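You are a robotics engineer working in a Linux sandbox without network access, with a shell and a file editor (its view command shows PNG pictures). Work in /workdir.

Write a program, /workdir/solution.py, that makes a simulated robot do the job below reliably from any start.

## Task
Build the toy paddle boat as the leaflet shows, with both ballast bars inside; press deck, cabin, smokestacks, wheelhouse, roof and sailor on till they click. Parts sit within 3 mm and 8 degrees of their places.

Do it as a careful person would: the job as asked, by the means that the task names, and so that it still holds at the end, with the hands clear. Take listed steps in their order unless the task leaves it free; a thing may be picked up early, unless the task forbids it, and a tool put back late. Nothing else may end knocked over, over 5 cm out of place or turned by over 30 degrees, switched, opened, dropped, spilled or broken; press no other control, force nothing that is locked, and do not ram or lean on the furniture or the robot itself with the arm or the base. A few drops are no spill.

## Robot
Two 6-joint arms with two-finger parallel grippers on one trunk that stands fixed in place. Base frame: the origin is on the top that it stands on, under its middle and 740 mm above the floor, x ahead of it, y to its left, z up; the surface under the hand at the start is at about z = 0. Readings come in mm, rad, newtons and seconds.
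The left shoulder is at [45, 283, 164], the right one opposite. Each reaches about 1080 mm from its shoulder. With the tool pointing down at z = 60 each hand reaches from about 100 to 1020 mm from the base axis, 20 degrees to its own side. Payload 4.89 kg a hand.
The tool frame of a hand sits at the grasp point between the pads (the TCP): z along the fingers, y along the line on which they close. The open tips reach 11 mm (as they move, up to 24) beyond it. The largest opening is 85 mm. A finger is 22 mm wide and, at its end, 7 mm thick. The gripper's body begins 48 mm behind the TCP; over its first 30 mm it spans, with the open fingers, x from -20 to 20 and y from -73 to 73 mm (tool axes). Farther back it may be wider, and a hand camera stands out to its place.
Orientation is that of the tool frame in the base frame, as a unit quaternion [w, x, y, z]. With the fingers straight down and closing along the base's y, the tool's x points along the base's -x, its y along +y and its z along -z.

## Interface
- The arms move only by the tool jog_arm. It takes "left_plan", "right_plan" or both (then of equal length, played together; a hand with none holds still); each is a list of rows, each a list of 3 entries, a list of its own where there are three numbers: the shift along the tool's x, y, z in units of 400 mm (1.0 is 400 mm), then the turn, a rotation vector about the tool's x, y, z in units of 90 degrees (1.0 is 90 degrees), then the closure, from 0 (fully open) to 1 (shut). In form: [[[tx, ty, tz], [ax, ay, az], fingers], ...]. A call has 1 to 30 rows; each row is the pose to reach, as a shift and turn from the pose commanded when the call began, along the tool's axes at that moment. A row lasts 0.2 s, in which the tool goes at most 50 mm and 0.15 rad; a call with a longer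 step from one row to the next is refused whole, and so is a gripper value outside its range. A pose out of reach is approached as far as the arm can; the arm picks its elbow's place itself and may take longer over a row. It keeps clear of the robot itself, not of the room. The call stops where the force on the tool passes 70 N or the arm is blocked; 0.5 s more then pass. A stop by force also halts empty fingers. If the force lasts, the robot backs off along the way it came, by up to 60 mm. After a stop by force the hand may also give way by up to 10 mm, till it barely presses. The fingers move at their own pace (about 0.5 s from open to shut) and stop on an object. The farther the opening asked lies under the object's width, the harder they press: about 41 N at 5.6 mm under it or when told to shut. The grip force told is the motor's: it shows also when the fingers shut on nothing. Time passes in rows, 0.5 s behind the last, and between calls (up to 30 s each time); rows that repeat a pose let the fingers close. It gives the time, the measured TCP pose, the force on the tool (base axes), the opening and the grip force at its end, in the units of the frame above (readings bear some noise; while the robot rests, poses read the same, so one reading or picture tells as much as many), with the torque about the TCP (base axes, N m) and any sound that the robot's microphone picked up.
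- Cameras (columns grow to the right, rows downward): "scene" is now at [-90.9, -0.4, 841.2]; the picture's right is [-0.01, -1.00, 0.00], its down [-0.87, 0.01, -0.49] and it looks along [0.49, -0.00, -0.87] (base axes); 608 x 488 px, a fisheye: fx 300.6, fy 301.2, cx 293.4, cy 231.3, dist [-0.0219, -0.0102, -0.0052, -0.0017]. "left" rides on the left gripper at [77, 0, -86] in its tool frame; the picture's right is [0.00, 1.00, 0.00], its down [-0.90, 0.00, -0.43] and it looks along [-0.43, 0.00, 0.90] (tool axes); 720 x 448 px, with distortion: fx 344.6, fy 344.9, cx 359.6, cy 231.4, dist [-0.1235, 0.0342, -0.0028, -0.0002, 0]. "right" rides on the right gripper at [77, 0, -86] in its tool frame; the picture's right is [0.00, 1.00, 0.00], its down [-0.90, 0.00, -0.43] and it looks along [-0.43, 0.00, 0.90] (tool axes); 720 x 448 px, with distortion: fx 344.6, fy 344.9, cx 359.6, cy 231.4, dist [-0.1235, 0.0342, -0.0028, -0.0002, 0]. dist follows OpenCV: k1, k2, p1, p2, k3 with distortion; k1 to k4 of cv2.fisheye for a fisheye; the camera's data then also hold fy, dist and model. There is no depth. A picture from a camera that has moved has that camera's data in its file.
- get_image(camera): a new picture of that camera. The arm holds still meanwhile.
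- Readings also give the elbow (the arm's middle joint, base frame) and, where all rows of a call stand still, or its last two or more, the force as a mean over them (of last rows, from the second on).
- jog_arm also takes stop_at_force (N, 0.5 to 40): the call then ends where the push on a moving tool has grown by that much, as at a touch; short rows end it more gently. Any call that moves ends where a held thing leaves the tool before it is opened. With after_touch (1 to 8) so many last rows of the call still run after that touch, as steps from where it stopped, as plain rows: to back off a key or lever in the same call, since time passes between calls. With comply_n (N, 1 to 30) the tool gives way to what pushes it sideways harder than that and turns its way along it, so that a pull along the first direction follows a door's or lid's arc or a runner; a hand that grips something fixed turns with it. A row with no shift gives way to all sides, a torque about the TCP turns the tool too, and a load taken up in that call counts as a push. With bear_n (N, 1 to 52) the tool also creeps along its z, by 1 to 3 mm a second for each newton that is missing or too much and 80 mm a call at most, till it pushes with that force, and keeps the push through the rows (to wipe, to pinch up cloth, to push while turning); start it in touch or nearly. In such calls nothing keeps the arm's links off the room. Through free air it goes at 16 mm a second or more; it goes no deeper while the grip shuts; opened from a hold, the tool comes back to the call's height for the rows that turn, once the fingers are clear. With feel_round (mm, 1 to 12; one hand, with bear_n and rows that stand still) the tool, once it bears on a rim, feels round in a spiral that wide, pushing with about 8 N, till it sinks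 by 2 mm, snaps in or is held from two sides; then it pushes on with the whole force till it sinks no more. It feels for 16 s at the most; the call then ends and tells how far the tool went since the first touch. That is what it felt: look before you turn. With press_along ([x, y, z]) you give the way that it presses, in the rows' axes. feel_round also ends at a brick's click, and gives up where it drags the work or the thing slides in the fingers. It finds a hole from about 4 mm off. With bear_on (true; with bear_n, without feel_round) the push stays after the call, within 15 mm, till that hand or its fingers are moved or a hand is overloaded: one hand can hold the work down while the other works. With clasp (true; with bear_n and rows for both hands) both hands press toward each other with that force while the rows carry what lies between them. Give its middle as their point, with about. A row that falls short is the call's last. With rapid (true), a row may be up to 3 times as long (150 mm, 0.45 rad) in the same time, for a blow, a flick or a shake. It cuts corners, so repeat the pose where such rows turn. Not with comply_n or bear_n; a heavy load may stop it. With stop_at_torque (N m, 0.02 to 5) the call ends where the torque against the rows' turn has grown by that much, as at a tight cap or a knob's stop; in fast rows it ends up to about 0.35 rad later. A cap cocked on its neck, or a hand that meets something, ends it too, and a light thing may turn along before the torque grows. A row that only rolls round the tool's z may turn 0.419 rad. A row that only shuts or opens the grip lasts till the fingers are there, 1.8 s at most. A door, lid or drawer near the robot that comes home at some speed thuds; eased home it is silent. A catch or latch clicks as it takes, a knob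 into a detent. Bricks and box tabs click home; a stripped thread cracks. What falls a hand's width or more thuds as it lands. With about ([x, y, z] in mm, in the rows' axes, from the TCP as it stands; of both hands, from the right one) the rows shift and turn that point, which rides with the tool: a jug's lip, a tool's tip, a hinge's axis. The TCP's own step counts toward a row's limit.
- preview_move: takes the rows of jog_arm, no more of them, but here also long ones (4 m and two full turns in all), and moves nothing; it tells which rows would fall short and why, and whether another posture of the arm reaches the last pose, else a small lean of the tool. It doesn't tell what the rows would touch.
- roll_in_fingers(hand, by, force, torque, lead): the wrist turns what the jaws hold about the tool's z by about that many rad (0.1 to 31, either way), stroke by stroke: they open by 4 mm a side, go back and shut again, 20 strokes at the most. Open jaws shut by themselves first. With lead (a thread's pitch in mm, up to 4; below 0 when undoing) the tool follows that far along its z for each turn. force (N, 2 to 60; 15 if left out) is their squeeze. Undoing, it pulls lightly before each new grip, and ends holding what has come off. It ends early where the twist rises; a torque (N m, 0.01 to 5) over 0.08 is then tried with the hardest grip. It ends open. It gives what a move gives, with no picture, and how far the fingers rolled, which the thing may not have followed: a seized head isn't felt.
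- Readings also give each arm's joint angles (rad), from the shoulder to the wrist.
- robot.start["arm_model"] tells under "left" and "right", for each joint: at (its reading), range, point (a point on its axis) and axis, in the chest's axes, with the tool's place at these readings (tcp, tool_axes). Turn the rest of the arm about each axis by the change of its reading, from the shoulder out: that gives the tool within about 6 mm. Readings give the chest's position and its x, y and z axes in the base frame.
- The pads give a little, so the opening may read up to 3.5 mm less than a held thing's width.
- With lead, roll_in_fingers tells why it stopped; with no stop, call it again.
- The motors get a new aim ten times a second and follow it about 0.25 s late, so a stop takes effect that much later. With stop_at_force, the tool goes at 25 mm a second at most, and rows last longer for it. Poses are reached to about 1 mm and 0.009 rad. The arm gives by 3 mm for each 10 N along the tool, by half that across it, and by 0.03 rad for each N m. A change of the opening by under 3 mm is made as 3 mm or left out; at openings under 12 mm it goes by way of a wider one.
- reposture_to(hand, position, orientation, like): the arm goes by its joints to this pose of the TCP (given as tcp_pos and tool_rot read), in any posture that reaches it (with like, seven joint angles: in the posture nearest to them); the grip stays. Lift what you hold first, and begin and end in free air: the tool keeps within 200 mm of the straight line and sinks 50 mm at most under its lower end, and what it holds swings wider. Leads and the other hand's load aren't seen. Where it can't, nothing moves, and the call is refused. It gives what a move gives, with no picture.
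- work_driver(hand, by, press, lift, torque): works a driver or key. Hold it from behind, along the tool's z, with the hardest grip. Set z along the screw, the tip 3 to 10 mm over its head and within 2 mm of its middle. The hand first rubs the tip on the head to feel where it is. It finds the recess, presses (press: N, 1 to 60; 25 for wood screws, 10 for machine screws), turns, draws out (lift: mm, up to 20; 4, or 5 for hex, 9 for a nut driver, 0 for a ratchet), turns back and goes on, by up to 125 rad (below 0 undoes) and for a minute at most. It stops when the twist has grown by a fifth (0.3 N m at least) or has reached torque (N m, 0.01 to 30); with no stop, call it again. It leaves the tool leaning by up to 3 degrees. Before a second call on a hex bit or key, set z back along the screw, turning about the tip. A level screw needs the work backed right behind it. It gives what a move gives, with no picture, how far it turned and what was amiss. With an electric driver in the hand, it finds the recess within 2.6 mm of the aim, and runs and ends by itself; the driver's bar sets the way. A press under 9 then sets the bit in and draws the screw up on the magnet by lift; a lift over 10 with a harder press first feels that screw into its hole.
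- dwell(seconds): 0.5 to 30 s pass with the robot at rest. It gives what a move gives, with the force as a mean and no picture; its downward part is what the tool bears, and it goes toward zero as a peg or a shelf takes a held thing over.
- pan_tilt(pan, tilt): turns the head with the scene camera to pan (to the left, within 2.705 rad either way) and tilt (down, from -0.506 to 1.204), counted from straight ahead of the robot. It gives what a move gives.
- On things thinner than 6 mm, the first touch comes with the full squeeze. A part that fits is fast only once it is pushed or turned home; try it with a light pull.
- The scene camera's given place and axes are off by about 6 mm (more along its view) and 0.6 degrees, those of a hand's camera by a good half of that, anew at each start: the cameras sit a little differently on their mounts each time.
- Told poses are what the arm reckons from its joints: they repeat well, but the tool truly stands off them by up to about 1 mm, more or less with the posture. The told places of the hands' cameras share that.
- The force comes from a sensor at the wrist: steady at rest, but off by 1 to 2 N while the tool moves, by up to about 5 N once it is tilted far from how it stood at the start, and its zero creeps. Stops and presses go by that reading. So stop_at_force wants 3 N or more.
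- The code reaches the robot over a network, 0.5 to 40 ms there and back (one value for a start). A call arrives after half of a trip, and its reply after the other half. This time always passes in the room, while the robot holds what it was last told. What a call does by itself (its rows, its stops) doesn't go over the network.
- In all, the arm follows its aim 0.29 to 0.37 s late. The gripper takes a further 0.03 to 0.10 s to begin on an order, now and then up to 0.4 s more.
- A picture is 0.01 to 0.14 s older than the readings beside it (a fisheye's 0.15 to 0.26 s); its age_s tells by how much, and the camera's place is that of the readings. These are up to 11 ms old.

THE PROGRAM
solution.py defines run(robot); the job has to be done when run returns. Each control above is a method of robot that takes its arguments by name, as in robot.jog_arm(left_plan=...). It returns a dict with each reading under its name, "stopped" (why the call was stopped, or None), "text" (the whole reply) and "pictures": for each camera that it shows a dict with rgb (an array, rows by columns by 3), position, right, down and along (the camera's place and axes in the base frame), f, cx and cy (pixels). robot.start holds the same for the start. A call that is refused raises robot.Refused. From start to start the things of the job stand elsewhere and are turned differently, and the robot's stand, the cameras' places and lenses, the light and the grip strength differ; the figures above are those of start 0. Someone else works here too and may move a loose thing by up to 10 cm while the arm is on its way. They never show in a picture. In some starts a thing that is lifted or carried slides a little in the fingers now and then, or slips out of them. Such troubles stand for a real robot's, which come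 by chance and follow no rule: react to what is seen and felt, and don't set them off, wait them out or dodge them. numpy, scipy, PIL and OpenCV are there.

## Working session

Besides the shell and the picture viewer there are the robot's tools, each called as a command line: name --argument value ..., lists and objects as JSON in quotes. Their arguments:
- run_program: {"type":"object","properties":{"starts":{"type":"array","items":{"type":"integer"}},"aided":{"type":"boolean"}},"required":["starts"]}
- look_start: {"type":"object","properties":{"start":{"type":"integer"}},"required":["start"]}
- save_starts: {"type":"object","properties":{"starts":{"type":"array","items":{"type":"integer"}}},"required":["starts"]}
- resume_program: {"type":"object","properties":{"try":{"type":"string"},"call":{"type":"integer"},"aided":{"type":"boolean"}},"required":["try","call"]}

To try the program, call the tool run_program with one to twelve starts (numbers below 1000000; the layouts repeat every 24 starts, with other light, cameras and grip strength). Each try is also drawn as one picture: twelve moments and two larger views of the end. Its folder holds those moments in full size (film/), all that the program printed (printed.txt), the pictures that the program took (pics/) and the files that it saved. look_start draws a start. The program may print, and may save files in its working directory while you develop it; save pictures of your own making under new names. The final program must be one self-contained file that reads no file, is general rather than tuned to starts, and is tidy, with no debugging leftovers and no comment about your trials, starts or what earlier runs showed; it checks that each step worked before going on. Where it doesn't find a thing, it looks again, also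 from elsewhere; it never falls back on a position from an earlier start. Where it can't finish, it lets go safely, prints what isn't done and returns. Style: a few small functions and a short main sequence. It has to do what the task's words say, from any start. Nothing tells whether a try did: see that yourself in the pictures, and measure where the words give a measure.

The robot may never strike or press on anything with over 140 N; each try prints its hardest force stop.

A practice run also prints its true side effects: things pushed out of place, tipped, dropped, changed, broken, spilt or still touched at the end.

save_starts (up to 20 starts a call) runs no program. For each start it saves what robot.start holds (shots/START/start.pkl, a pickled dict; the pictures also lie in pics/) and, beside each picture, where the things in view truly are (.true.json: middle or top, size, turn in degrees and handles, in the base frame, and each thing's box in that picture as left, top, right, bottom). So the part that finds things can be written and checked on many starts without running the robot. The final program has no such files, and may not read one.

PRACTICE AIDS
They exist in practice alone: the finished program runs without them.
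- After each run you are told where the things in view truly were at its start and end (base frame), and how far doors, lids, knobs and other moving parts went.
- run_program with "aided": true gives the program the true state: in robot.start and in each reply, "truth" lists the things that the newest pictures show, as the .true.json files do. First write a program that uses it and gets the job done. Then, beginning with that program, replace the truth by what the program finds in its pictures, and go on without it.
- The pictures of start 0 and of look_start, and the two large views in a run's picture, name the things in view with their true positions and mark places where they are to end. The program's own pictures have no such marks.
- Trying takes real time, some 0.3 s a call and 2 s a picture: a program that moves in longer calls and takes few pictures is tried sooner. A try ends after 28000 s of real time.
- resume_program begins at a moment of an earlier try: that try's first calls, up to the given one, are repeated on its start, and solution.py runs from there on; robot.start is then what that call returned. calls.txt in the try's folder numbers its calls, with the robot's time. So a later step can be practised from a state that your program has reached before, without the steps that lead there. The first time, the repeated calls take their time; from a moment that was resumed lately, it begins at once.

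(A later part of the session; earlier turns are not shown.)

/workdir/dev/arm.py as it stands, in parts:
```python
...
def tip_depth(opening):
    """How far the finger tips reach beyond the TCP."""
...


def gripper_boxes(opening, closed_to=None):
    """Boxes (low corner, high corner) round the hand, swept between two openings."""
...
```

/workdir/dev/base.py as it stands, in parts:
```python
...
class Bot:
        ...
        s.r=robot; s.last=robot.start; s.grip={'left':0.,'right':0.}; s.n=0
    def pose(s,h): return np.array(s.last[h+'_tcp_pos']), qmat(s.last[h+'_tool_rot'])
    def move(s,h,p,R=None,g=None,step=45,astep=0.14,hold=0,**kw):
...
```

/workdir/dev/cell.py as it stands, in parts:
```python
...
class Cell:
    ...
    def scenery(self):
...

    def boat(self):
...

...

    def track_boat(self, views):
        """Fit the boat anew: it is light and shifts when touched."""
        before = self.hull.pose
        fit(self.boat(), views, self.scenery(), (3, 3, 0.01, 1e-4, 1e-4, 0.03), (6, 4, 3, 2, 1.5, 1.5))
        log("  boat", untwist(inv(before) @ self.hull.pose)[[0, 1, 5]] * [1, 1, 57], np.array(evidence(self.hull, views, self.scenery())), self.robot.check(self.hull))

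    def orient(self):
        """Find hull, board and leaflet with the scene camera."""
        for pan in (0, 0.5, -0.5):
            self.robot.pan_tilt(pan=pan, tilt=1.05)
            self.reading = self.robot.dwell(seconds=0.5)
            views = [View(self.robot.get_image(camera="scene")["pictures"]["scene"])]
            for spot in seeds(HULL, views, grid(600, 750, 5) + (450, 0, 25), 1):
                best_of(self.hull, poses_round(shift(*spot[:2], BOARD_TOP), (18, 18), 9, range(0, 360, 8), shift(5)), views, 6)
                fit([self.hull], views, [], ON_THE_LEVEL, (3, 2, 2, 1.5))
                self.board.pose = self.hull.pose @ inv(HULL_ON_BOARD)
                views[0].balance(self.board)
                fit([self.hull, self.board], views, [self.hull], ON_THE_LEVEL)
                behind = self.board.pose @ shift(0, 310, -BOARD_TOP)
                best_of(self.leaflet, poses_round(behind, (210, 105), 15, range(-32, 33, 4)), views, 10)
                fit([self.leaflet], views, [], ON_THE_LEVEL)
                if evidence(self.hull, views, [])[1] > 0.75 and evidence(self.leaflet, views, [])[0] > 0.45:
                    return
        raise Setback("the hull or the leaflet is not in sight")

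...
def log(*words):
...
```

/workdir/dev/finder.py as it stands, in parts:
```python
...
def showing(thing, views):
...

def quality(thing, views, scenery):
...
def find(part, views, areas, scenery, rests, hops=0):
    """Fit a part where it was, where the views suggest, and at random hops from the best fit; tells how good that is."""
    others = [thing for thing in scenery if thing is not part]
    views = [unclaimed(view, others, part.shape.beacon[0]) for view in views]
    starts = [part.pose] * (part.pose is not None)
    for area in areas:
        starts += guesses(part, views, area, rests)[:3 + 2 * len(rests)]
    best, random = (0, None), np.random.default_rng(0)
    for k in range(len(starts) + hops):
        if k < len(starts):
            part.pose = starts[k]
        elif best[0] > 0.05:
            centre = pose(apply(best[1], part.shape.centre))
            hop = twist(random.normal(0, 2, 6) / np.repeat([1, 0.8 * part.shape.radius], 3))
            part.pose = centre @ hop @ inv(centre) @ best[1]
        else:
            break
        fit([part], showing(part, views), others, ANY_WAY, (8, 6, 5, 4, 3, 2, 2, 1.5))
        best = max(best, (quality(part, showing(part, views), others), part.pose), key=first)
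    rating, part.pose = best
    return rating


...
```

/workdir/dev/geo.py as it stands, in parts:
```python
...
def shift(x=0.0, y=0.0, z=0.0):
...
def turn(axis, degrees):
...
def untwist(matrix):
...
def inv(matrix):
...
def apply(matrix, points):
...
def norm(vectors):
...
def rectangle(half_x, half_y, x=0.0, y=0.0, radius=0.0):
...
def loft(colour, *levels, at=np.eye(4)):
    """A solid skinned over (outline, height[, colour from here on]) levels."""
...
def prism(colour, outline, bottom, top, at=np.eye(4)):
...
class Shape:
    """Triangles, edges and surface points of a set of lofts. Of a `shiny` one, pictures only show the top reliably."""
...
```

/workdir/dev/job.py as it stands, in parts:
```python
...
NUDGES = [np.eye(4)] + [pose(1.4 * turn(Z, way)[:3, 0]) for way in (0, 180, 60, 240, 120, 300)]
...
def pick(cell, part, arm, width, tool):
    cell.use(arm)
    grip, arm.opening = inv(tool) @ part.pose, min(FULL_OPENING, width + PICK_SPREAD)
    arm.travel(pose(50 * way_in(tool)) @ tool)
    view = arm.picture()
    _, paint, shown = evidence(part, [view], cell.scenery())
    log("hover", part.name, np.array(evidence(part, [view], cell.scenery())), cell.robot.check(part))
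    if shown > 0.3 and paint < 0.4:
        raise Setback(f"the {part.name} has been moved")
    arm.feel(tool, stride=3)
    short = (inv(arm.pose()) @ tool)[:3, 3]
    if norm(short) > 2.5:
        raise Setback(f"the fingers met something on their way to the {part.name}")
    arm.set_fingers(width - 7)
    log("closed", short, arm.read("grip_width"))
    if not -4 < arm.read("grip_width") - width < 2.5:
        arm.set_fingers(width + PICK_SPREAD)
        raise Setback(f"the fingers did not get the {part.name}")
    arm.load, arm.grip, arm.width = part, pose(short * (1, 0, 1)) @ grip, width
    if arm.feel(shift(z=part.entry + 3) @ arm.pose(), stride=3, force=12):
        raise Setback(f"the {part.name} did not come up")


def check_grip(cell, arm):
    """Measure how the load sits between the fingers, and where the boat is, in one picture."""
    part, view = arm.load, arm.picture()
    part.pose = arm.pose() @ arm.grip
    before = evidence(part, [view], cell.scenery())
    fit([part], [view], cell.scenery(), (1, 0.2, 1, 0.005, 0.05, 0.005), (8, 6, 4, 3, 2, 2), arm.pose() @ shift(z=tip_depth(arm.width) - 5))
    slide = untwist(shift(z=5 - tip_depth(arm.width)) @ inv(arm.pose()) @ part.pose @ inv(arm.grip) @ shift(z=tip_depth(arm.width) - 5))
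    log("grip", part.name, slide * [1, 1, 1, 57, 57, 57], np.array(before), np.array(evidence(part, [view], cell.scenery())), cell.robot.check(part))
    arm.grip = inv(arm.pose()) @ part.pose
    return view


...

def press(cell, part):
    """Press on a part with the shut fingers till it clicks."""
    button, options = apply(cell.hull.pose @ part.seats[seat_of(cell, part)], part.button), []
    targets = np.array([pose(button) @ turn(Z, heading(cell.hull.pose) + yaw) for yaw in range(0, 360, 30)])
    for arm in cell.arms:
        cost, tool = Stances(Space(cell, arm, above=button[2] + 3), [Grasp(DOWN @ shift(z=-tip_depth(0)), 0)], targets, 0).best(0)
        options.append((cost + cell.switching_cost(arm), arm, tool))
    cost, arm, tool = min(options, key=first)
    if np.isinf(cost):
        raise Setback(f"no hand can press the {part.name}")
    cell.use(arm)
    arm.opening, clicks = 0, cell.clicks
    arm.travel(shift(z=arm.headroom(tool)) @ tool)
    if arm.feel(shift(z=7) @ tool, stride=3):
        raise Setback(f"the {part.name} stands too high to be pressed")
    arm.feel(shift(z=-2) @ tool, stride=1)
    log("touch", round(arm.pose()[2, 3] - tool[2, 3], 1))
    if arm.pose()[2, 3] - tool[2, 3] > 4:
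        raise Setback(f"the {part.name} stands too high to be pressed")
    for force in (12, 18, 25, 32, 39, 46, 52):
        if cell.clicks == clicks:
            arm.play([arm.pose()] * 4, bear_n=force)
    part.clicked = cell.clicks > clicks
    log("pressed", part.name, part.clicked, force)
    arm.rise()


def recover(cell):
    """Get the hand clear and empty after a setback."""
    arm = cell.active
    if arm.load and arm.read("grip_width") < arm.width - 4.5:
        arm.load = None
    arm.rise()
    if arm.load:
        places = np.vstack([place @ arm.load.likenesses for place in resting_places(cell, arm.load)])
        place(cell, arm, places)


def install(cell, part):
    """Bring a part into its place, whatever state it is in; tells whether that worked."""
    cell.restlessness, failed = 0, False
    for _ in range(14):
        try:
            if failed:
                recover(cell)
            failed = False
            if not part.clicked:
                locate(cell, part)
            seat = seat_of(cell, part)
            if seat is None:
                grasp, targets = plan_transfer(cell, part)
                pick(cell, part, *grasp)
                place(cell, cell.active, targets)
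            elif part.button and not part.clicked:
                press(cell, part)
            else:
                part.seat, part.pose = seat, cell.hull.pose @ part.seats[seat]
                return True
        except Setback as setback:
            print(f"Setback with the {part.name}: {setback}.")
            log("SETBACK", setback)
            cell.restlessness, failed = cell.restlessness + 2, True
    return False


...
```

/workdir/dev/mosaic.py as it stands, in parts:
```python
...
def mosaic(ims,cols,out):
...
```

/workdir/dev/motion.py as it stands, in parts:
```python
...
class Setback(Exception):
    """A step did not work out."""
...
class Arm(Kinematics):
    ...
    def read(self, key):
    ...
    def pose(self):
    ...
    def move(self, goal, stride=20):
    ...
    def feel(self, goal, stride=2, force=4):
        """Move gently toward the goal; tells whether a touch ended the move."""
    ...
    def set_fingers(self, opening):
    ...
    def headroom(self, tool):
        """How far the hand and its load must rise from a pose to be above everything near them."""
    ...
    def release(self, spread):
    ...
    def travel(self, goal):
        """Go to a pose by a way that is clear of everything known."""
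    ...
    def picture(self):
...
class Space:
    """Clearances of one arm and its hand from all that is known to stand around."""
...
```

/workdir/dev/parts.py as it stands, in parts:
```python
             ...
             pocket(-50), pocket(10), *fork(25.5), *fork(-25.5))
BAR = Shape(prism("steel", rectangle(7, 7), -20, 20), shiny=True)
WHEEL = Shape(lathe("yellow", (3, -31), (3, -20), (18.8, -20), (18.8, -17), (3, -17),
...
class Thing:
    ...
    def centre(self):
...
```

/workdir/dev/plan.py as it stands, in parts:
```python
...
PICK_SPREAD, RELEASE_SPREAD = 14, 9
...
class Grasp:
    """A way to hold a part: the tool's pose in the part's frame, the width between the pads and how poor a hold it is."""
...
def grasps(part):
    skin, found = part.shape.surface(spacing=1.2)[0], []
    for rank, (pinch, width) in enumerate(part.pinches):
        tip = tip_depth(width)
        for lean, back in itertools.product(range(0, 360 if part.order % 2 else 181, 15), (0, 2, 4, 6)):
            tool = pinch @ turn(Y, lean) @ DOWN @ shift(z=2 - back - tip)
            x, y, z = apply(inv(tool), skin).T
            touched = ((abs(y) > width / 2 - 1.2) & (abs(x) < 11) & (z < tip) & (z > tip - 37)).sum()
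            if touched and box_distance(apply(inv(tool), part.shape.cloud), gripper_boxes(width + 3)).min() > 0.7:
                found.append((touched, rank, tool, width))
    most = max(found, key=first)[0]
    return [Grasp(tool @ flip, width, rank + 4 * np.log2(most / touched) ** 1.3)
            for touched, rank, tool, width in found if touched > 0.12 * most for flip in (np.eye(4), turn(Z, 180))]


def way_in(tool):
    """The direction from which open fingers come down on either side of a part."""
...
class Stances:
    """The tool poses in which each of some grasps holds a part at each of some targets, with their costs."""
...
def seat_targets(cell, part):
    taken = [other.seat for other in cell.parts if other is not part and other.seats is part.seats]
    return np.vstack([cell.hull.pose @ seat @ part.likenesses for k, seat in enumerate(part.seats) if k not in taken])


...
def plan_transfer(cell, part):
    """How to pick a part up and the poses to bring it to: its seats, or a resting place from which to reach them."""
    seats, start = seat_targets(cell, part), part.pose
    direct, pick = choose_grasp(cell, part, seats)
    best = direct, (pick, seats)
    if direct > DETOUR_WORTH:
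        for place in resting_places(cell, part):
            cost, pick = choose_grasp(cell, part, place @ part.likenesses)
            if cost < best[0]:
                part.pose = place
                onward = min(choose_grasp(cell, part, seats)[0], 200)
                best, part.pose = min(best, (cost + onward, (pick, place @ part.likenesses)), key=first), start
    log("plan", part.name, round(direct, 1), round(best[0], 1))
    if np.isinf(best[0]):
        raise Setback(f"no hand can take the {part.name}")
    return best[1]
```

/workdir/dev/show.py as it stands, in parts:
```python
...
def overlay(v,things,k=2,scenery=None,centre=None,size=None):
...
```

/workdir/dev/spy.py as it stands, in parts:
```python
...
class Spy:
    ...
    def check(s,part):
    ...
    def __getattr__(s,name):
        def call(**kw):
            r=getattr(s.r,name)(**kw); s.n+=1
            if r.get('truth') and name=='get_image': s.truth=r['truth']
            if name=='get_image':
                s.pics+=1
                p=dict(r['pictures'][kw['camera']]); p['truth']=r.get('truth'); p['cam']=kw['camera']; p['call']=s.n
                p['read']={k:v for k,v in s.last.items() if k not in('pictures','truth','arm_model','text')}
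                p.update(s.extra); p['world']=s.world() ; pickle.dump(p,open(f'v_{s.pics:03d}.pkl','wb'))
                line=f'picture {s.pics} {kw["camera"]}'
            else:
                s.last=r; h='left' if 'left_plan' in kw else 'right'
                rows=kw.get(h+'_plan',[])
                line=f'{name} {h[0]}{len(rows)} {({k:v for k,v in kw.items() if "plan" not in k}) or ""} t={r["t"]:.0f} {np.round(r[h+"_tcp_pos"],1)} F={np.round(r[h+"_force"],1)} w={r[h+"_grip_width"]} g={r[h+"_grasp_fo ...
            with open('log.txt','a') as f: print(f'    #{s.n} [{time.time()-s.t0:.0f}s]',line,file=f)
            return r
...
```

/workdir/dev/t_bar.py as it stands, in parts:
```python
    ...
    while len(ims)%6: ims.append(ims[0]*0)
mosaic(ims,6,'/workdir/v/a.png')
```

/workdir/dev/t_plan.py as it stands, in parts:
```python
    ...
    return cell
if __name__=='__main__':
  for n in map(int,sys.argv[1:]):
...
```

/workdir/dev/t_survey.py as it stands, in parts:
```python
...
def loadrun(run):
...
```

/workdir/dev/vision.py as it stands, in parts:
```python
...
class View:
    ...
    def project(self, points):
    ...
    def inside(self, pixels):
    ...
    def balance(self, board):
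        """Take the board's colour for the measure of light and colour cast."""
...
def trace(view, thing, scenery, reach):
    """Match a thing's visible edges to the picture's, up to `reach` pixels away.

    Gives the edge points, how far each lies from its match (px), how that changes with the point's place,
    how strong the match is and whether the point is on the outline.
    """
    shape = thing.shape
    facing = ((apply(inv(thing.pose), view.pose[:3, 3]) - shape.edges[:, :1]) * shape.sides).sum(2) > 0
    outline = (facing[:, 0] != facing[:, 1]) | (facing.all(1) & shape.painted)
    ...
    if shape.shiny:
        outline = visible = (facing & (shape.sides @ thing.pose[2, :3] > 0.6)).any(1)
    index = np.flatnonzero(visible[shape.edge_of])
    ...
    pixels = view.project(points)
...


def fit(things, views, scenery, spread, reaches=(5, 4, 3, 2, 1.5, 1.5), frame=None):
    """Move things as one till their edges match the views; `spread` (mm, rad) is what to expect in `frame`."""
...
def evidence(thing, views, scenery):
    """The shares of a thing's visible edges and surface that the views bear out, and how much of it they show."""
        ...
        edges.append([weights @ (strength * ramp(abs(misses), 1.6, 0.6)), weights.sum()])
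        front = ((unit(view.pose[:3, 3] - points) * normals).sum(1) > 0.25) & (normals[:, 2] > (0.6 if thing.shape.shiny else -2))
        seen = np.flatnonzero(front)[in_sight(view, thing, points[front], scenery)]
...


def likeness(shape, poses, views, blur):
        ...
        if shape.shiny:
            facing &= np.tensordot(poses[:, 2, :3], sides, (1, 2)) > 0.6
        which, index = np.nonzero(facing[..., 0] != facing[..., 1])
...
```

```bash
cd /workdir/dev; cat > look.py <<'EOF'
"""look.py RUN n n n ...: overlays of the believed world on pictures"""
from show import *
from plan import *
import pickle,sys,glob
def load(run,n):
    p=pickle.load(open(f'{run}/v_{n:03d}.pkl','rb')); w=p['world']; cam=p['cam']
    things=[Thing('board',BOARD),Thing('leaflet',LEAFLET),Thing('hull',HULL),*kit()]
    for t,P in zip(things,w['poses']): t.pose=P
    for t,s in zip(things[3:],w['seats']): t.seat=s
    if cam=='scene': v=View(p)
    else:
        r=p['read']; tool=pose(r[cam+'_tcp_pos'],Rotation.from_quat(np.roll(r[cam+'_tool_rot'],-1)).as_matrix())
        hand=[prism("black", rectangle(*(high - low)[:2] / 2, *(high + low)[:2] / 2), low[2], high[2], at=tool) for low, high in gripper_boxes(r[cam+"_grip_width"]) + [[-0.5], [0.5]]]
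        v=View(p,w['mounts'][cam],Shape(*hand).triangles); v.tool=tool; v.balance(things[0])
    v.p=p; v.load=[things[3+k] for k in w['load']]
    return v,things
def rundir(r): return r if '/' in r else glob.glob(f'/workdir/runs/{int(r.split(":")[0]):03d}_start{r.split(":")[1] if ":" in r else "*"}')[0]
if __name__=='__main__':
    run=rundir(sys.argv[1]); ims=[]
    for a in sys.argv[2:]:
        n,*f=a.split(':'); v,things=load(run,int(n)); known=[t for t in things if t.pose is not None]
        if f:
            t=things[int(f[0])+3]; k=3 if t.shape.radius<35 else 2 if t.shape.radius<60 else 1
            im=overlay(v,[t],k,known,t.centre(),(450,400))
        else: im=overlay(v,[t for t in known if t.name not in('leaflet',) and v.inside(v.project(t.centre())) and apply(inv(v.pose),t.centre())[2]>30],1,known)
        cv2.putText(im,n,(5,20),0,0.7,(0,0,255),2); ims.append(im)
    mosaic(ims,4 if f else 2,'/workdir/v/a.png')
EOF
grep -n 'picture\|^[a-zA-Z]' ../runs/013_start19/log.txt | sed -n 22,100p | cut -c1-70 | awk '{printf "%s | ", $0} END {print ""}' | sed 's/[0-9]*:  *#[0-9]* \[[0-9]*s\] picture/P/g; s/ right//g'
```

```text
49:survey mast 0.84 ERR [ 0.8 -0.  -0.2] | 50:survey sailor 0.9 ERR [ 0.3  0.6 -1.7] | 51:survey smokestack 0.99 ERR [ 0.6  0.7 -1.2] | 52:survey smokestack 0.97 ERR [ 0.5  0.3 -0.6] | 53:survey life ring 0.74 ERR [ 0.9 -0.  -1.4] | 54:survey ballast bar 0.98 ERR [ 0.5 -0.8 -1.8] | 55:survey ballast bar 0.81 ERR [ 0.7  0.2 -1.1] | P 9 | P 10 | 64:examine ballast bar 0.68 ERR [-0.8 -0.6 -0.2] | 65:plan ballast bar 16.0 16.0 | P 11 | 69:hover ballast bar [0.47 0.97 1.  ] ERR [-0.8 -0.6 -0.2] | 72:closed [ 0.25  0.45 -0.29] 14.5 | P 12 | 78:grip ballast bar [-1.27 -0.4   1.66 -0.25 -2.29 -0.03] [0.69 0.8  0 | P 13 | 84:grip ballast bar [-1.9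   0.15  2.55 -0.29 -1.77  0.76] [0.69 0.84 0 | 88:down 1.0 ERR [-0.9  2.4 -9. ] | P 14 | P 15 | 98:examine ballast bar 0.87 ERR [-1.8 -0.1  0.5] | 99:plan ballast bar 14.5 14.5 | P 16 | 103:hover ballast bar [0.3  0.91 1.  ] ERR [-1.8 -0.1  0.5] | 106:closed [ 0.37 -0.45 -0.7 ] 14.8 | P 17 | 112:grip ballast bar [ 1.93 -0.51 -2.27 -0.06  4.21  1.49] [0.35 0.83  | 114:SETBACK the ballast bar can't be put down as it is held | P 18 | 119:grip ballast bar [ 0.67 -0.36  0.17 -0.04  2.15  1.39] [0.47 0.79  | P 19 | 124:grip ballast bar [-1.72 -0.12  1.45 -0.14 -4.07  0.74] [0.32 0.85  | 127:down 3.2 ERR [-1.8  3.8 -1.8] | 131:down 2.0 ERR [-0.8  3.5 -3. ] | P 20 | P 21 | 140:examine ballast bar 0.73 ERR [-2.   0.6 -0.5] | 141:plan ballast bar 13.3 13.3 | P 22 | 145:hover ballast bar [0.36 0.87 1.  ] ERR [-2.   0.6 -0.5] | 148:closed [ 0.02  0.13 -0.1 ] 14.5 | P 23 | 154:grip ballast bar [ 0.19 -0.03 -2.4   0.24  4.18 -0.14] [0.51 0.75  | P 24 | 160:grip ballast bar [-2.03 -0.01  2.89  0.14 -2.32  0.28] [0.42 0.86  | 164:down 3.7 ERR [-0.3 -1.1 -2.3] | 168:down 4.1 ERR [ 1.4 -0.8 -1.9] | 172:down 1.7 ERR [-1.7 -1.  -4.3] | P 25 | P 26 | 182:examine ballast bar 0.91 ERR [-2.4  0.3  0.4] | 183:plan ballast bar 14.8 14.8 | P 27 | 187:hover ballast bar [0.5  0.89 1.  ] ERR [-2.4  0.3  0.4] | 190:closed [-0.46  0.41  0.08] 5.3 | 192:SETBACK the fingers did not get the ballast bar | P 28 | P 29 | 201:examine ballast bar 0.79 ERR [ 0.2  0.2 -2. ] | P 30 | P 31 | 208:examine ballast bar 0.71 ERR [-1.9  0.5  0.6] | 209:plan ballast bar 19.7 19.7 | P 32 | 213:hover ballast bar [0.6  0.84 1.  ] ERR [-1.9  0.5  0.6] | 216:closed [-0.63 -0.06  0.81] 7.1 | 218:SETBACK the fingers did not get the ballast bar | P 33 | P 34 | 226:examine ballast bar 0.82 ERR [-0.5  0.2  0. ] | 227:plan ballast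 bar 17.9 17.9 | P 35 | 231:hover ballast bar [0.39 0.91 1.  ] ERR [-0.5  0.2  0. ] | 234:closed [-0.24  0.13  0.44] 13.9 | P 36 | 240:grip ballast bar [-0.58  0.16  1.36  0.09  0.44  0.36] [0.62 0.69  | P 37 | 246:grip ballast bar [-1.24  0.45  1.6  -0.05 -1.34 -0.76] [0.83 0.8   | 
```

```bash
cd /workdir/dev; python look.py 13 10:0 11:0 12:0 13:0 14:0 15:0 16:0 17:0 26:0 27:0 28:0 29:0
```

```text
(no output)
```

View /workdir/v/a.png

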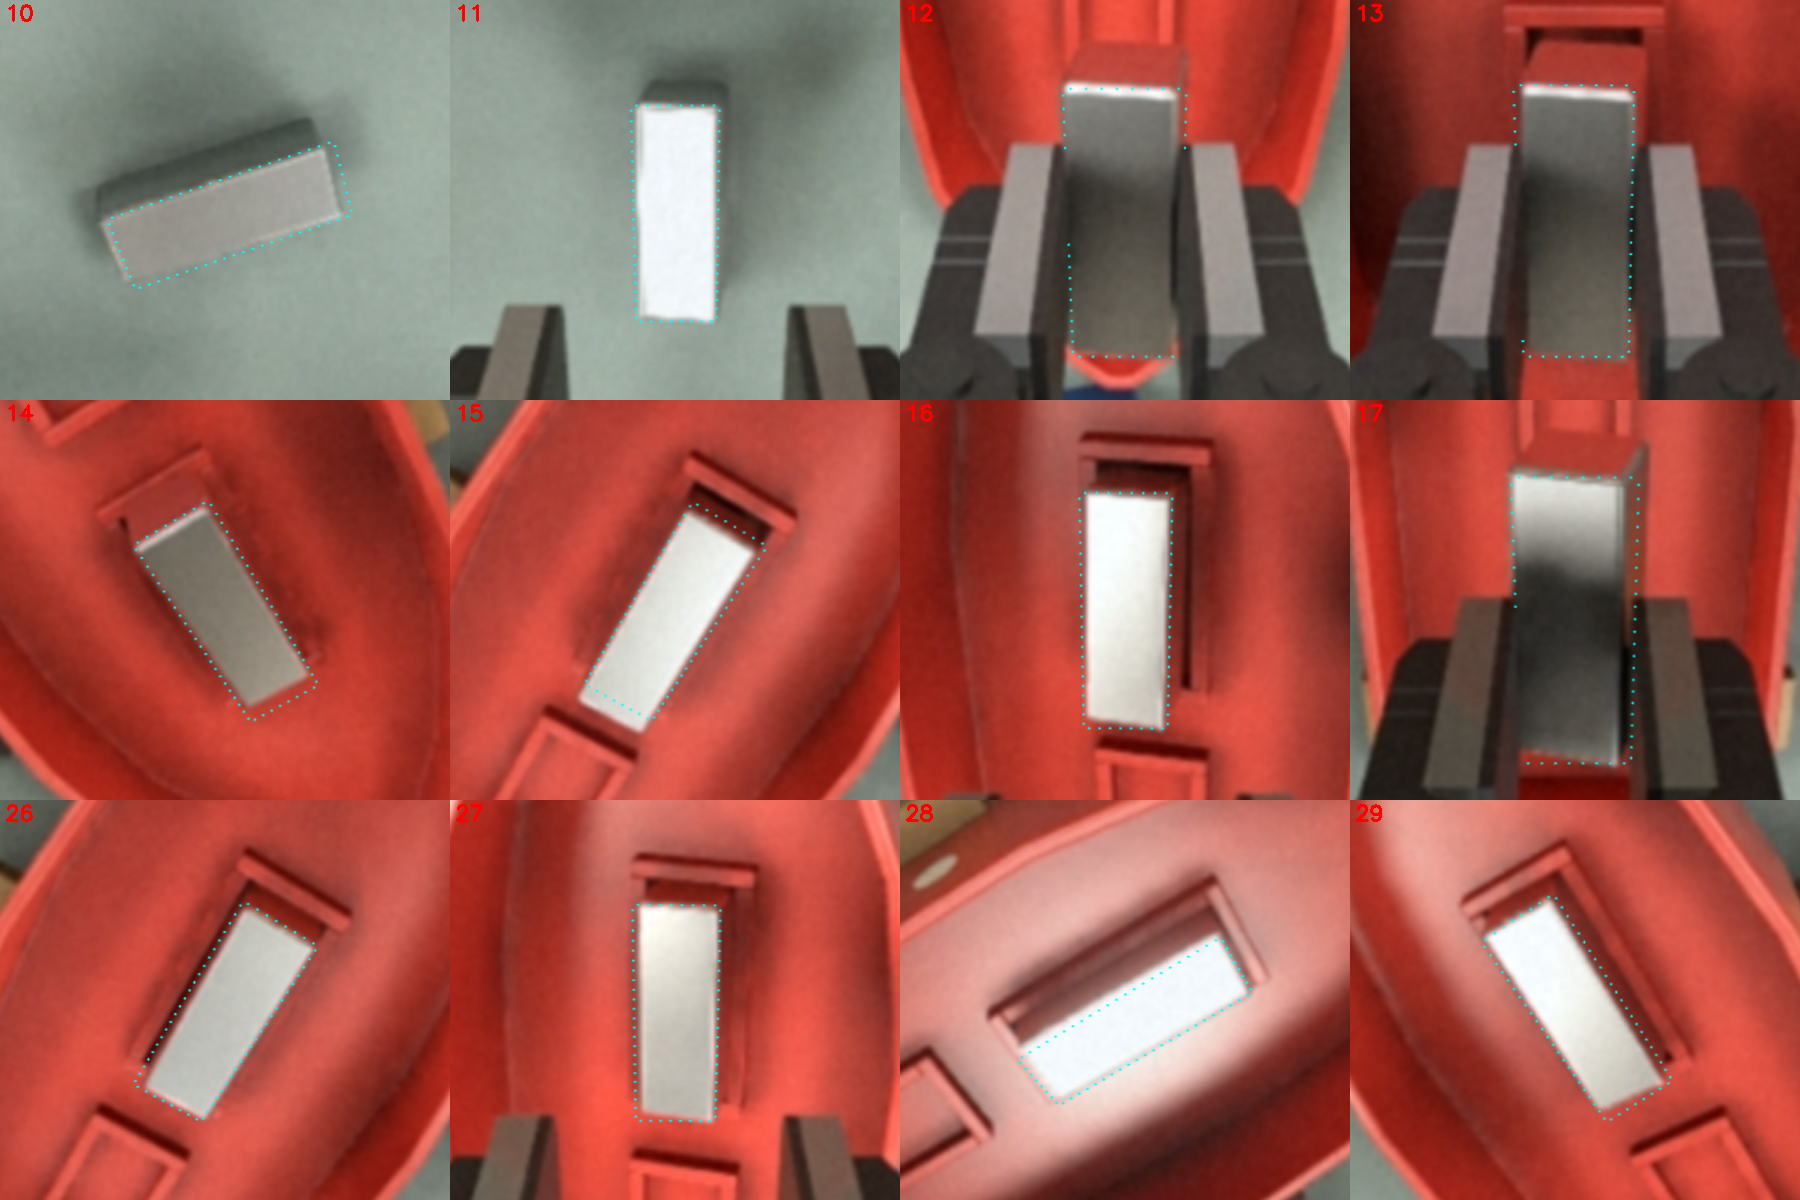

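```bash
cd /workdir/dev; export OMP_NUM_THREADS=1; cat > t_barsize.py <<'EOF'
from t_close import *
for s in (4,1,2,18,22):
    st,vs=loadrun(f'../runs/012_start{s}'); truth=TR(s)
    for t in truth:
        if 'bar' not in t['name']: continue
        near=[v for v in vs if 'aim' in v.p and norm(np.array(v.p['aim'])-t['centre'])<3][-2:]
        if not near: continue
        out=[]
        for v in near:
            bar=Thing('b',BAR,pose(t['centre'])@turn(Z,t['yaw']+90)@LYING)
            fit([bar],[v],[],(3,3,0.01,1e-4,1e-4,0.1),(6,4,3,3,3))
            p,m,g,w,o=trace(v,bar,[],3); loc=apply(inv(bar.pose),p); gl=g@bar.pose[:3,:3]
            e=[]
            for ax,h in ((0,7),(2,20)):
                e.append(sum(h+np.median((m/gl[:,ax])[sel])*sg for sg in(1,-1) for sel in [(loc[:,ax]*sg>h-.01)] if sel.any()))
            out.append(np.round(e,1))
        print(s,t['size'],out)
EOF
python t_barsize.py
```

```text
4 [40.0, 14.0, 14.0] [array([12.9, 38.2]), array([13.3, 38.8])]
4 [40.0, 14.0, 14.0] [array([12.5, 38.3]), array([14., 39.])]
1 [40.0, 14.0, 14.0] [array([13.5, 38.8]), array([12.4, 38.7])]
1 [40.0, 14.0, 14.0] [array([12.2, 38.5]), array([13.2, 38.1])]
2 [40.0, 14.0, 14.0] [array([13. , 39.1]), array([13.3, 39. ])]
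2 [40.0, 14.0, 14.0] [array([14. , 39.5]), array([13.5, 38.7])]
18 [40.0, 14.0, 14.0] [array([13.1, 39.7]), array([12.8, 39.4])]
18 [40.0, 14.0, 14.0] [array([13.1, 38.5]), array([13.6, 39.1])]
22 [40.0, 14.0, 14.0] [array([13. , 39.4]), array([12.8, 38. ])]
22 [40.0, 14.0, 14.0] [array([12.9, 38.9]), array([13.2, 39.2])]
```

```bash
cd /workdir/dev; export OMP_NUM_THREADS=1; python - <<'EOF'
s=open('parts.py').read()
s=s.replace('BAR = Shape(prism("steel", rectangle(7, 7), -20, 20), shiny=True)','''BEVELLED = np.array([(7, 6.5), (6.5, 7), (-6.5, 7), (-7, 6.5), (-7, -6.5), (-6.5, -7), (6.5, -7), (7, -6.5)])
BAR = Shape(loft("steel", (BEVELLED * 0.93, -20), (BEVELLED, -19.5), (BEVELLED, 19.5), (BEVELLED * 0.93, 20)), shiny=True)''')
open('parts.py','w').write(s)
s=open('vision.py').read()
s=s.replace("thing.pose[2, :3] > 0.6)","thing.pose[2, :3] > 0.85)").replace("(0.6 if thing.shape.shiny","(0.85 if thing.shape.shiny").replace("sides, (1, 2)) > 0.6","sides, (1, 2)) > 0.85")
open('vision.py','w').write(s)
EOF
cat > t_hull.py <<'EOF'
from look import *
run=rundir(sys.argv[1]); ref=load(run,9)[1][2].pose
for n in range(int(sys.argv[2]),int(sys.argv[3])):
    v,things=load(run,n); known=[t for t in things if t.pose is not None]; hull=things[2]; P=hull.pose
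    if v.p['cam']=='scene' or evidence(hull,[v],known)[2]<0.25: continue
    tr=[t for t in v.p['truth'] or [] if 'hull' in t['name']]
    line=f'{n} load{len(v.load)} cam{apply(inv(ref),v.pose[:3,3]).round()} shown {evidence(hull,[v],known)[2]:.2f} {tr[0]["centre"] if tr else ""}'
    for spread in ((3,3,0.01,1e-4,1e-4,0.03),(3,3,2,1e-4,1e-4,0.03),(3,3,2,0.01,0.01,0.03)):
        hull.pose=P; fit([hull],[v],known,spread,(6,4,3,2,1.5,1.5,1.5))
        line+=f'  {(untwist(inv(ref)@hull.pose)*[1,1,1,57,57,57])[[0,1,2,5] if spread[3]<1e-3 else slice(None)].round(1)}'
    print(line)
EOF
python t_hull.py 13 3 50
```

```text
3 load0 cam[-102.  -42.  232.] shown 0.95 [560.0, -89.0, 25.0]  [-1.8  2.4 -0.  -0.4]  [-1.2  2.3 -1.9 -0.4]  [-1.   4.2 -1.5  3.3 -0.7 -0.3]
4 load0 cam[ 32. -49. 239.] shown 0.93 [560.0, -89.0, 25.0]  [-0.1  0.  -0.   0. ]  [-0.1  0.  -0.1  0. ]  [-0.1 -0.1 -0.  -0.2 -0.   0. ]
5 load0 cam[-73.  51. 239.] shown 0.96 [560.0, -89.0, 25.0]  [0.  0.2 0.  0. ]  [0.  0.2 0.4 0. ]  [ 0.1  0.1  0.3 -0.2 -0.2  0.1]
6 load0 cam[-337.   -7.  406.] shown 0.57 [560.0, -89.0, 25.0]  [-1.3 -0.5  0.  -0.1]  [-1.4 -0.5  0.2 -0.1]  [-1.1 -0.5  0.5  0.1 -0.4 -0.1]
7 load0 cam[-70.   4. 406.] shown 0.96 [560.0, -89.0, 25.0]  [-0.9 -0.7  0.  -0. ]  [-1.  -0.7  0.6 -0. ]  [-1.1 -0.7  0.8  0.   0.2 -0. ]
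12 load1 cam[-64.   1. 193.] shown 0.63 [560.0, -89.0, 25.0]  [-0.1 -0.2 -0.   0. ]  [-0.1 -0.2 -0.   0. ]  [-0.1 -0.2 -0.1 -0.1  0.1  0. ]
13 load1 cam[-61.   1. 134.] shown 0.61 [560.0, -89.0, 25.0]  [ 0.1  0.3  0.  -0.1]  [ 0.1  0.3  0.3 -0. ]  [ 0.2  0.3  0.2 -0.1  0.2 -0. ]
14 load0 cam[-69.  22. 178.] shown 0.77 [560.0, -88.0, 25.0]  [ 0.1 -0.   0.   0.1]  [ 0.1 -0.   0.   0.1]  [ 0.3 -0.1  0.1 -0.3  0.3  0. ]
15 load0 cam[ 92.  21. 179.] shown 0.85 [560.0, -88.0, 25.0]  [-0.2  0.4  0.  -0.1]  [-0.1  0.4  0.1 -0.1]  [-0.1  0.3  0.3 -0.2 -0.2 -0. ]
16 load0 cam[ 88. -37. 160.] shown 0.66 [560.0, -88.0, 25.0]  [ 0.1  0.3  0.  -0. ]  [-0.   0.3 -0.1 -0. ]  [-0.   0.3 -0.2 -0.1  0.1 -0. ]
17 load1 cam[ 77.  -1. 194.] shown 0.48 [559.0, -89.0, 25.0]  [0.2 0.9 0.  0.1]  [ 0.2  0.9 -0.   0.1]  [ 0.2  0.8  0.  -0.2 -0.   0.1]
20 load0 cam[185. 107. 174.] shown 0.80 [559.0, -89.0, 25.0]  [-0.   0.7  0.   0.1]  [-0.5  0.3 -0.6  0. ]  [-0.6  0.2 -0.7 -0.  -0.   0. ]
21 load0 cam[ 38.  77. 175.] shown 0.33 [559.0, -89.0, 25.0]  [0.1 0.4 0.  0.2]  [-0.1  0.7  0.4  0.1]  [-0.1  0.7  0.4 -0.3  0.  -0. ]
22 load0 cam[ 44.  25. 165.] shown 0.26 [559.0, -89.0, 25.0]  [0.5 0.5 0.  0.3]  [0.1 0.6 1.1 0.4]  [-0.   0.5  1.3 -0.3  1.1  0.1]
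23 load1 cam[-124.    1.  191.] shown 0.45 [559.0, -89.0, 25.0]  [0.  0.6 0.  0.1]  [-0.   0.6  0.2  0.1]  [-0.1  0.6  0.2 -0.1  0.1  0.1]
24 load1 cam[-72.   1. 122.] shown 0.60 [559.0, -89.0, 25.0]  [ 0.5  0.2  0.  -0. ]  [0.5 0.2 0.3 0.1]  [ 0.5  0.2  0.1 -0.2  0.2  0.1]
25 load0 cam[-70.  24. 178.] shown 0.77 [560.0, -89.0, 25.0]  [0.2 0.5 0.  0.2]  [ 0.3  0.5 -0.   0.2]  [ 0.6  0.4 -0.1 -0.5  0.5  0.1]
26 load0 cam[ 91.  21. 179.] shown 0.85 [560.0, -89.0, 25.0]  [-0.4  0.7  0.   0.1]  [-0.3  0.7  0.2  0.1]  [-0.3  0.7  0.3 -0.1 -0.2  0.1]
27 load0 cam[ 85. -35. 170.] shown 0.61 [560.0, -89.0, 25.0]  [-0.2  0.8  0.   0.1]  [-0.3  0.8 -0.3  0.1]  [-0.3  0.7 -0.2 -0.2 -0.1  0.1]
28 load0 cam[ 32.  82. 179.] shown 0.78 [560.0, -88.0, 25.0]  [-0.1  0.7  0.   0.4]  [-0.1  0.7  0.1  0.4]  [-0.   0.8  0.1  0.3  0.   0.3]
29 load0 cam[ 76. -50. 178.] shown 0.83 [560.0, -88.0, 25.0]  [0.2 0.9 0.  0.4]  [-0.1  1.  -0.5  0.4]  [-0.1  0.9 -0.6 -0.2  0.1  0.4]
30 load0 cam[ -43. -142.  172.] shown 0.41 [560.0, -88.0, 25.0]  [-0.2  0.7  0.   0.4]  [-0.4  1.3 -0.7  0.5]  [-0.3  1.1 -0.5 -0.4  0.1  0.5]
34 load0 cam[-189.  -65.  172.] shown 0.71 [560.0, -88.0, 25.0]  [0.  0.6 0.  0.3]  [ 0.1  0.6 -0.   0.3]  [-0.1  0.5  0.1  0.   0.1  0.4]
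36 load1 cam[-126.    0.  191.] shown 0.45 [560.0, -88.0, 25.0]  [0.1 0.8 0.  0.4]  [0.1 0.8 0.  0.4]  [ 0.   0.8 -0.  -0.   0.1  0.4]
37 load1 cam[-126.    0.  131.] shown 0.29 [560.0, -88.0, 25.0]  [0.3 0.8 0.  0.4]  [0.2 0.8 0.2 0.4]  [ 0.2  0.7  0.1 -0.1  0.1  0.4]
38 load0 cam[-134.    1.  178.] shown 0.78 [560.0, -88.0, 25.0]  [0.2 0.6 0.  0.4]  [ 0.3  0.5 -0.1  0.4]  [ 0.2  0.5 -0.  -0.1  0.2  0.4]
39 load0 cam[  3.  68. 177.] shown 0.76 [560.0, -88.0, 25.0]  [-0.4  0.3  0.   0.3]  [-0.4  0.5  0.3  0.3]  [-0.4  0.6  0.4  0.2  0.   0.3]
40 load0 cam[ 27. -27. 171.] shown 0.59 [560.0, -88.0, 25.0]  [0.  0.9 0.  0.4]  [-0.   0.9 -0.1  0.4]  [-0.1  1.  -0.1  0.2 -0.1  0.3]
41 load0 cam[-27.  82. 178.] shown 0.77 [560.0, -88.0, 25.0]  [-0.3  0.6  0.   0.3]  [-0.2  0.7  0.2  0.3]  [-0.3  0.8  0.3  0.1 -0.2  0.4]
42 load0 cam[-122.  -28.  180.] shown 0.81 [560.0, -88.0, 25.0]  [0.3 0.7 0.  0.3]  [0.3 0.7 0.1 0.3]  [0.2 0.7 0.1 0.2 0.1 0.3]
46 load1 cam[-45.   0. 187.] shown 0.33 [560.0, -88.0, 25.0]  [-0.1  1.1  0.   0.3]  [-0.1  1.1  0.1  0.3]  [-0.1  1.   0.1 -0.2  0.1  0.3]
47 load1 cam[-42.  -2. 157.] shown 0.36 [560.0, -88.0, 25.0]  [-0.2  1.1  0.   0.3]  [-0.2  1.1  0.2  0.3]  [-0.1  1.1  0.4 -0.2 -0.1  0.3]
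48 load0 cam[-37.  22. 209.] shown 0.30 [560.0, -88.0, 25.0]  [-0.1  0.9  0.   0.4]  [-0.2  0.9 -0.   0.4]  [-0.3  0.8 -0.6 -0.1  0.4  0.3]
49 load0 cam[-206.   23.  210.] shown 0.72 [560.0, -88.0, 25.0]  [-0.1  0.7  0.   0.5]  [-0.   0.6 -0.1  0.4]  [-0.1  0.7 -0.1  0.1  0.1  0.4]
```

```bash
cd /workdir/dev; python - <<'EOF'
s=open('cell.py').read()
i=s.index('    def track_boat'); j=s.index('    def orient')
s=s[:i]+'''    def track_boat(self, views):
        """Fit the boat anew if the views show enough of it: it is light and shifts when touched."""
        before, top = self.hull.pose, [thing for thing in self.boat() if thing.shape in (HULL, DECK)][-1]
        if evidence(top, views, self.scenery())[2] > 0.15:
            fit(self.boat(), views, self.scenery(), (3, 3, 0.01, 1e-4, 1e-4, 0.03), (6, 4, 3, 2, 1.5, 1.5))
        log("  boat", untwist(inv(before) @ self.hull.pose)[[0, 1, 5]] * [1, 1, 57], np.array(evidence(top, views, self.scenery())), self.robot.check(self.hull))

'''+s[j:]
open('cell.py','w').write(s)

s=open('finder.py').read()
s=s.replace('''        best = max(best, (quality(part, showing(part, views), others), part.pose), key=first)''','''        tilt = np.degrees(np.arccos(min(1, abs(part.pose[2, :3]).max())))
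        best = max(best, (quality(part, showing(part, views), others) * (1 - 0.005 * tilt), part.pose), key=first)''')
open('finder.py','w').write(s)

s=open('plan.py').read()
s=s.replace("touched > 0.12 * most","touched > 0.2 * most")
s=s.replace('''    return np.vstack([cell.hull.pose @ seat @ part.likenesses for k, seat in enumerate(part.seats) if k not in taken])''','''    return np.vstack([cell.hull.pose @ seat @ part.likenesses for k, seat in enumerate(part.seats) if k not in taken])''')
s=s.replace("best = direct, (pick, seats)","best = direct, (pick, cell.hull, seats)").replace("(pick, place @ part.likenesses)), key=first), start","(pick, cell.board, place @ part.likenesses)), key=first), start")
open('plan.py','w').write(s)

s=open('job.py').read()
i=s.index('def check_grip'); j=s.index('def press')
s=s[:i]+'''def check_grip(cell, arm, view):
    """Measure whether the load has slid down between the fingers."""
    part, tool = arm.load, arm.pose()
    held = part.pose = tool @ arm.grip
    down = way_in(tool)
    pinch = pose(apply(tool, (0, 0, tip_depth(arm.width) - 5)), np.c_[np.cross(tool[:3, 1], down), tool[:3, 1], down])
    before = evidence(part, [view], cell.scenery())
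    fit([part], [view], cell.scenery(), (2, 0.2, 2, 0.005, 0.1, 0.005), (8, 6, 4, 3, 2, 2), pinch)
    free = untwist(inv(pinch) @ part.pose @ inv(held) @ pinch), evidence(part, [view], cell.scenery())[0]
    part.pose = held
    fit([part], [view], cell.scenery(), (0.06, 0.2, 1, 0.003, 0.01, 0.003), (8, 6, 4, 3, 2, 2), pinch)
    slide = untwist(inv(pinch) @ part.pose @ inv(held) @ pinch)
    log("grip", part.name, (slide * [1, 1, 1, 57, 57, 57])[[0, 1, 2, 4]], "free", (free[0] * [1, 1, 1, 57, 57, 57])[[0, 2, 4]], "edges", np.array([before[0], evidence(part, [view], cell.scenery())[0], free[1]]), "paint/shown", np.array(before[1:]))
    if norm(slide[:3]) < 1.5:
        part.pose = held
    log("    ", cell.robot.check(part))
    arm.grip = inv(tool) @ part.pose


def place(cell, arm, base, targets):
    """Put the load down at the best of the targets, which are on the hull or the board, and let go."""
    part, targets = arm.load, inv(base.pose) @ targets
    for low in (False, True):
        hold = Grasp(inv(arm.grip), arm.width)
        cost, tool = Stances(Space(cell, arm, without=[part]), [hold], base.pose @ targets, RELEASE_SPREAD).best(0)
        if np.isinf(cost):
            raise Setback(f"the {part.name} can't be put down as it is held")
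        target = inv(base.pose) @ tool @ arm.grip
        arm.travel(shift(z=arm.headroom(tool)) @ tool)
        if low and arm.feel(shift(z=part.entry + 5) @ tool, stride=3):
            raise Setback(f"the {part.name} met something on its way down")
        view = arm.picture()
        check_grip(cell, arm, view)
        cell.track_boat([view])
    tool, clicks = base.pose @ target @ inv(arm.grip), cell.clicks
    for nudge in NUDGES:
        arm.move(nudge @ shift(z=part.entry + 4) @ tool, stride=3)
        touched = arm.feel(nudge @ shift(z=0.5) @ tool, stride=1)
        proud = arm.pose()[2, 3] - tool[2, 3]
        log("down", round(proud, 1), touched)
        if proud < (3 if part.button else 2):
            part.clicked, part.pose = cell.clicks > clicks, base.pose @ target
            return arm.release(RELEASE_SPREAD)
        arm.move(shift(z=part.entry + 4 - proud) @ arm.pose(), stride=3)
    raise Setback(f"the {part.name} does not go into its place")


'''+s[j:]
s=s.replace("arm.set_fingers(width - 7)","arm.set_fingers(0)")
s=s.replace("place(cell, arm, places)","place(cell, arm, cell.board, places)")
s=s.replace('''                grasp, targets = plan_transfer(cell, part)
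                pick(cell, part, *grasp)
                place(cell, cell.active, targets)''','''                grasp, base, targets = plan_transfer(cell, part)
                pick(cell, part, *grasp)
                place(cell, cell.active, base, targets)''')
s=s.replace("for _ in range(14):","for _ in range(8):")
open('job.py','w').write(s)
EOF
cat > lg <<'EOF'
#!/bin/bash
# lg RUN[:START] : condensed log
d=$(ls -d /workdir/runs/$(printf %03d ${1%%:*})_start$( [[ $1 == *:* ]] && echo ${1##*:} || echo '*') | head -1)
awk '/^    #/{ if ($3=="picture") {p=p" P"$4; next}; if ($0 ~ /heard|leant|blocked|reach|left the|70 N|slip/) {s=$0; sub(/; the commanded pose.*/,"",s); gsub(/  +/," ",s); print substr(s,1,200)}; c=$1; next} {gsub(/  +/," "); print c p, $0; p=""}' $d/log.txt
EOF
chmod +x lg; python -c "import job"
```

```text
(no output)
```

run_program --starts '[19,10]' --aided true

```text
start 19: the program ran to its end; ended at 1309 s after 649 calls; force stops 0; side effects: none; picture: runs/014_start19/film.png
truly, at the start (base frame, mm): steel ballast bar middle [680.0, -189.0, 16.0], turned 117.0 degrees; steel ballast bar middle [658.0, -251.0, 16.0], turned -13.0 degrees; paddle wheel middle [660.0, -380.0, 28.0], turned 90.0 degrees; toy life ring middle [632.0, -104.0, 14.0], turned -164.0 degrees; boat mast middle [685.0, -65.0, 42.0], turned 90.0 degrees; boat deck middle [515.0, -329.0, 22.0], turned 90.0 degrees; boat cabin middle [515.0, 203.0, 27.0], turned -56.0 degrees; boat smokestack middle [678.0, 36.0, 17.0], turned -63.0 degrees; boat smokestack middle [692.0, 192.0, 17.0], turned -143.0 degrees; boat wheelhouse middle [569.0, 72.0, 25.0], turned 16.0 degrees; wheelhouse roof middle [681.0, 243.0, 10.0], turned -20.0 degrees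; toy sailor middle [634.0, -59.0, 18.0], turned 170.0 degrees; paddle boat hull middle [560.0, -89.0, 25.0], turned 90.0 degrees; paddle boat leaflet middle [282.0, -119.0, 133.0], turned 85.0 degrees; paddle boat work board middle [600.0, -110.0, 13.0], turned 90.0 degrees
truly, at the end (base frame, mm): paddle wheel middle [561.0, -188.0, 33.0], turned 90.0 degrees; toy life ring middle [561.0, -38.0, 50.0], turned -115.0 degrees; boat mast middle [685.0, -65.0, 42.0], turned 90.0 degrees; boat deck middle [561.0, -66.0, 49.0], turned 90.0 degrees; boat cabin middle [561.0, -93.0, 63.0], turned 90.0 degrees; boat smokestack middle [549.0, -115.0, 93.0], turned -137.0 degrees; boat smokestack middle [572.0, -115.0, 93.0], turned 42.0 degrees; boat wheelhouse middle [561.0, -74.0, 89.0], turned 90.0 degrees; wheelhouse roof middle [561.0, -74.0, 103.0], turned 0.0 degrees; toy sailor middle [633.0, -60.0, 18.0], turned -111.0 degrees
Setback with the smokestack: the smokestack does not go into its place.
Setback with the smokestack: the smokestack has been moved.
Setback with the wheelhouse: the wheelhouse does not go into its place.
Setback with the life ring: the fingers did not get the life ring.
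Setback with the life ring: the fingers did not get the life ring.
Setback with the life ring: the fingers did not get the life ring.
Setback with the life ring: no hand can take the life ring.
Setback with the life ring: no hand can take the life ring.
Setback with the life ring: no hand can take the life ring.
Setback with the life ring: no hand can take the life ring.
Not done: the life ring and all after it.

start 10: the program ran to its end; ended at 929 s after 492 calls; force stops 0; side effects: pb roof is still touched; picture: runs/014_start10/film.png
truly, at the start (base frame, mm): steel ballast bar middle [641.0, -79.0, 16.0], turned -113.0 degrees; steel ballast bar middle [619.0, -289.0, 16.0], turned 62.0 degrees; paddle wheel middle [660.0, -380.0, 28.0], turned 90.0 degrees; toy life ring middle [649.0, -228.0, 14.0], turned -59.0 degrees; boat mast middle [685.0, -65.0, 42.0], turned 90.0 degrees; boat deck middle [515.0, -329.0, 22.0], turned 90.0 degrees; boat cabin middle [519.0, 192.0, 27.0], turned -118.0 degrees; boat smokestack middle [701.0, -183.0, 17.0], turned -169.0 degrees; boat smokestack middle [738.0, 218.0, 17.0], turned 123.0 degrees; boat wheelhouse middle [699.0, 89.0, 25.0], turned -81.0 degrees; wheelhouse roof middle [737.0, 160.0, 14.0], turned -34.0 degrees; toy sailor middle [751.0, -97.0, 13.0], turned 136.0 degrees; paddle boat hull middle [560.0, -89.0, 25.0], turned 90.0 degrees; paddle boat work board middle [600.0, -110.0, 13.0], turned 90.0 degrees; paddle boat leaflet middle [303.0, -128.0, 133.0], turned 95.0 degrees
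truly, at the end (base frame, mm): paddle wheel middle [561.0, -189.0, 33.0], turned 90.0 degrees; toy life ring middle [649.0, -228.0, 14.0], turned -59.0 degrees; boat mast middle [685.0, -65.0, 42.0], turned 90.0 degrees; boat deck middle [561.0, -65.0, 49.0], turned 90.0 degrees; boat cabin middle [561.0, -92.0, 63.0], turned 90.0 degrees; boat smokestack middle [549.0, -115.0, 93.0], turned 45.0 degrees; boat smokestack middle [572.0, -114.0, 93.0], turned -51.0 degrees; boat wheelhouse middle [561.0, -73.0, 89.0], turned 0.0 degrees; wheelhouse roof middle [199.0, 279.0, 550.0], turned -90.0 degrees; toy sailor middle [752.0, -97.0, 13.0], turned 136.0 degrees
Setback with the smokestack: the smokestack does not go into its place.
Setback with the smokestack: the smokestack does not go into its place.
Setback with the roof: the roof does not go into its place.
Setback with the roof: the roof can't be put down as it is held.
Setback with the roof: the roof can't be put down as it is held.
Setback with the roof: the roof can't be put down as it is held.
Setback with the roof: the roof can't be put down as it is held.
Setback with the roof: the roof can't be put down as it is held.
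Setback with the roof: the roof can't be put down as it is held.
Setback with the roof: the roof can't be put down as it is held.
Not done: the roof and all after it.
```

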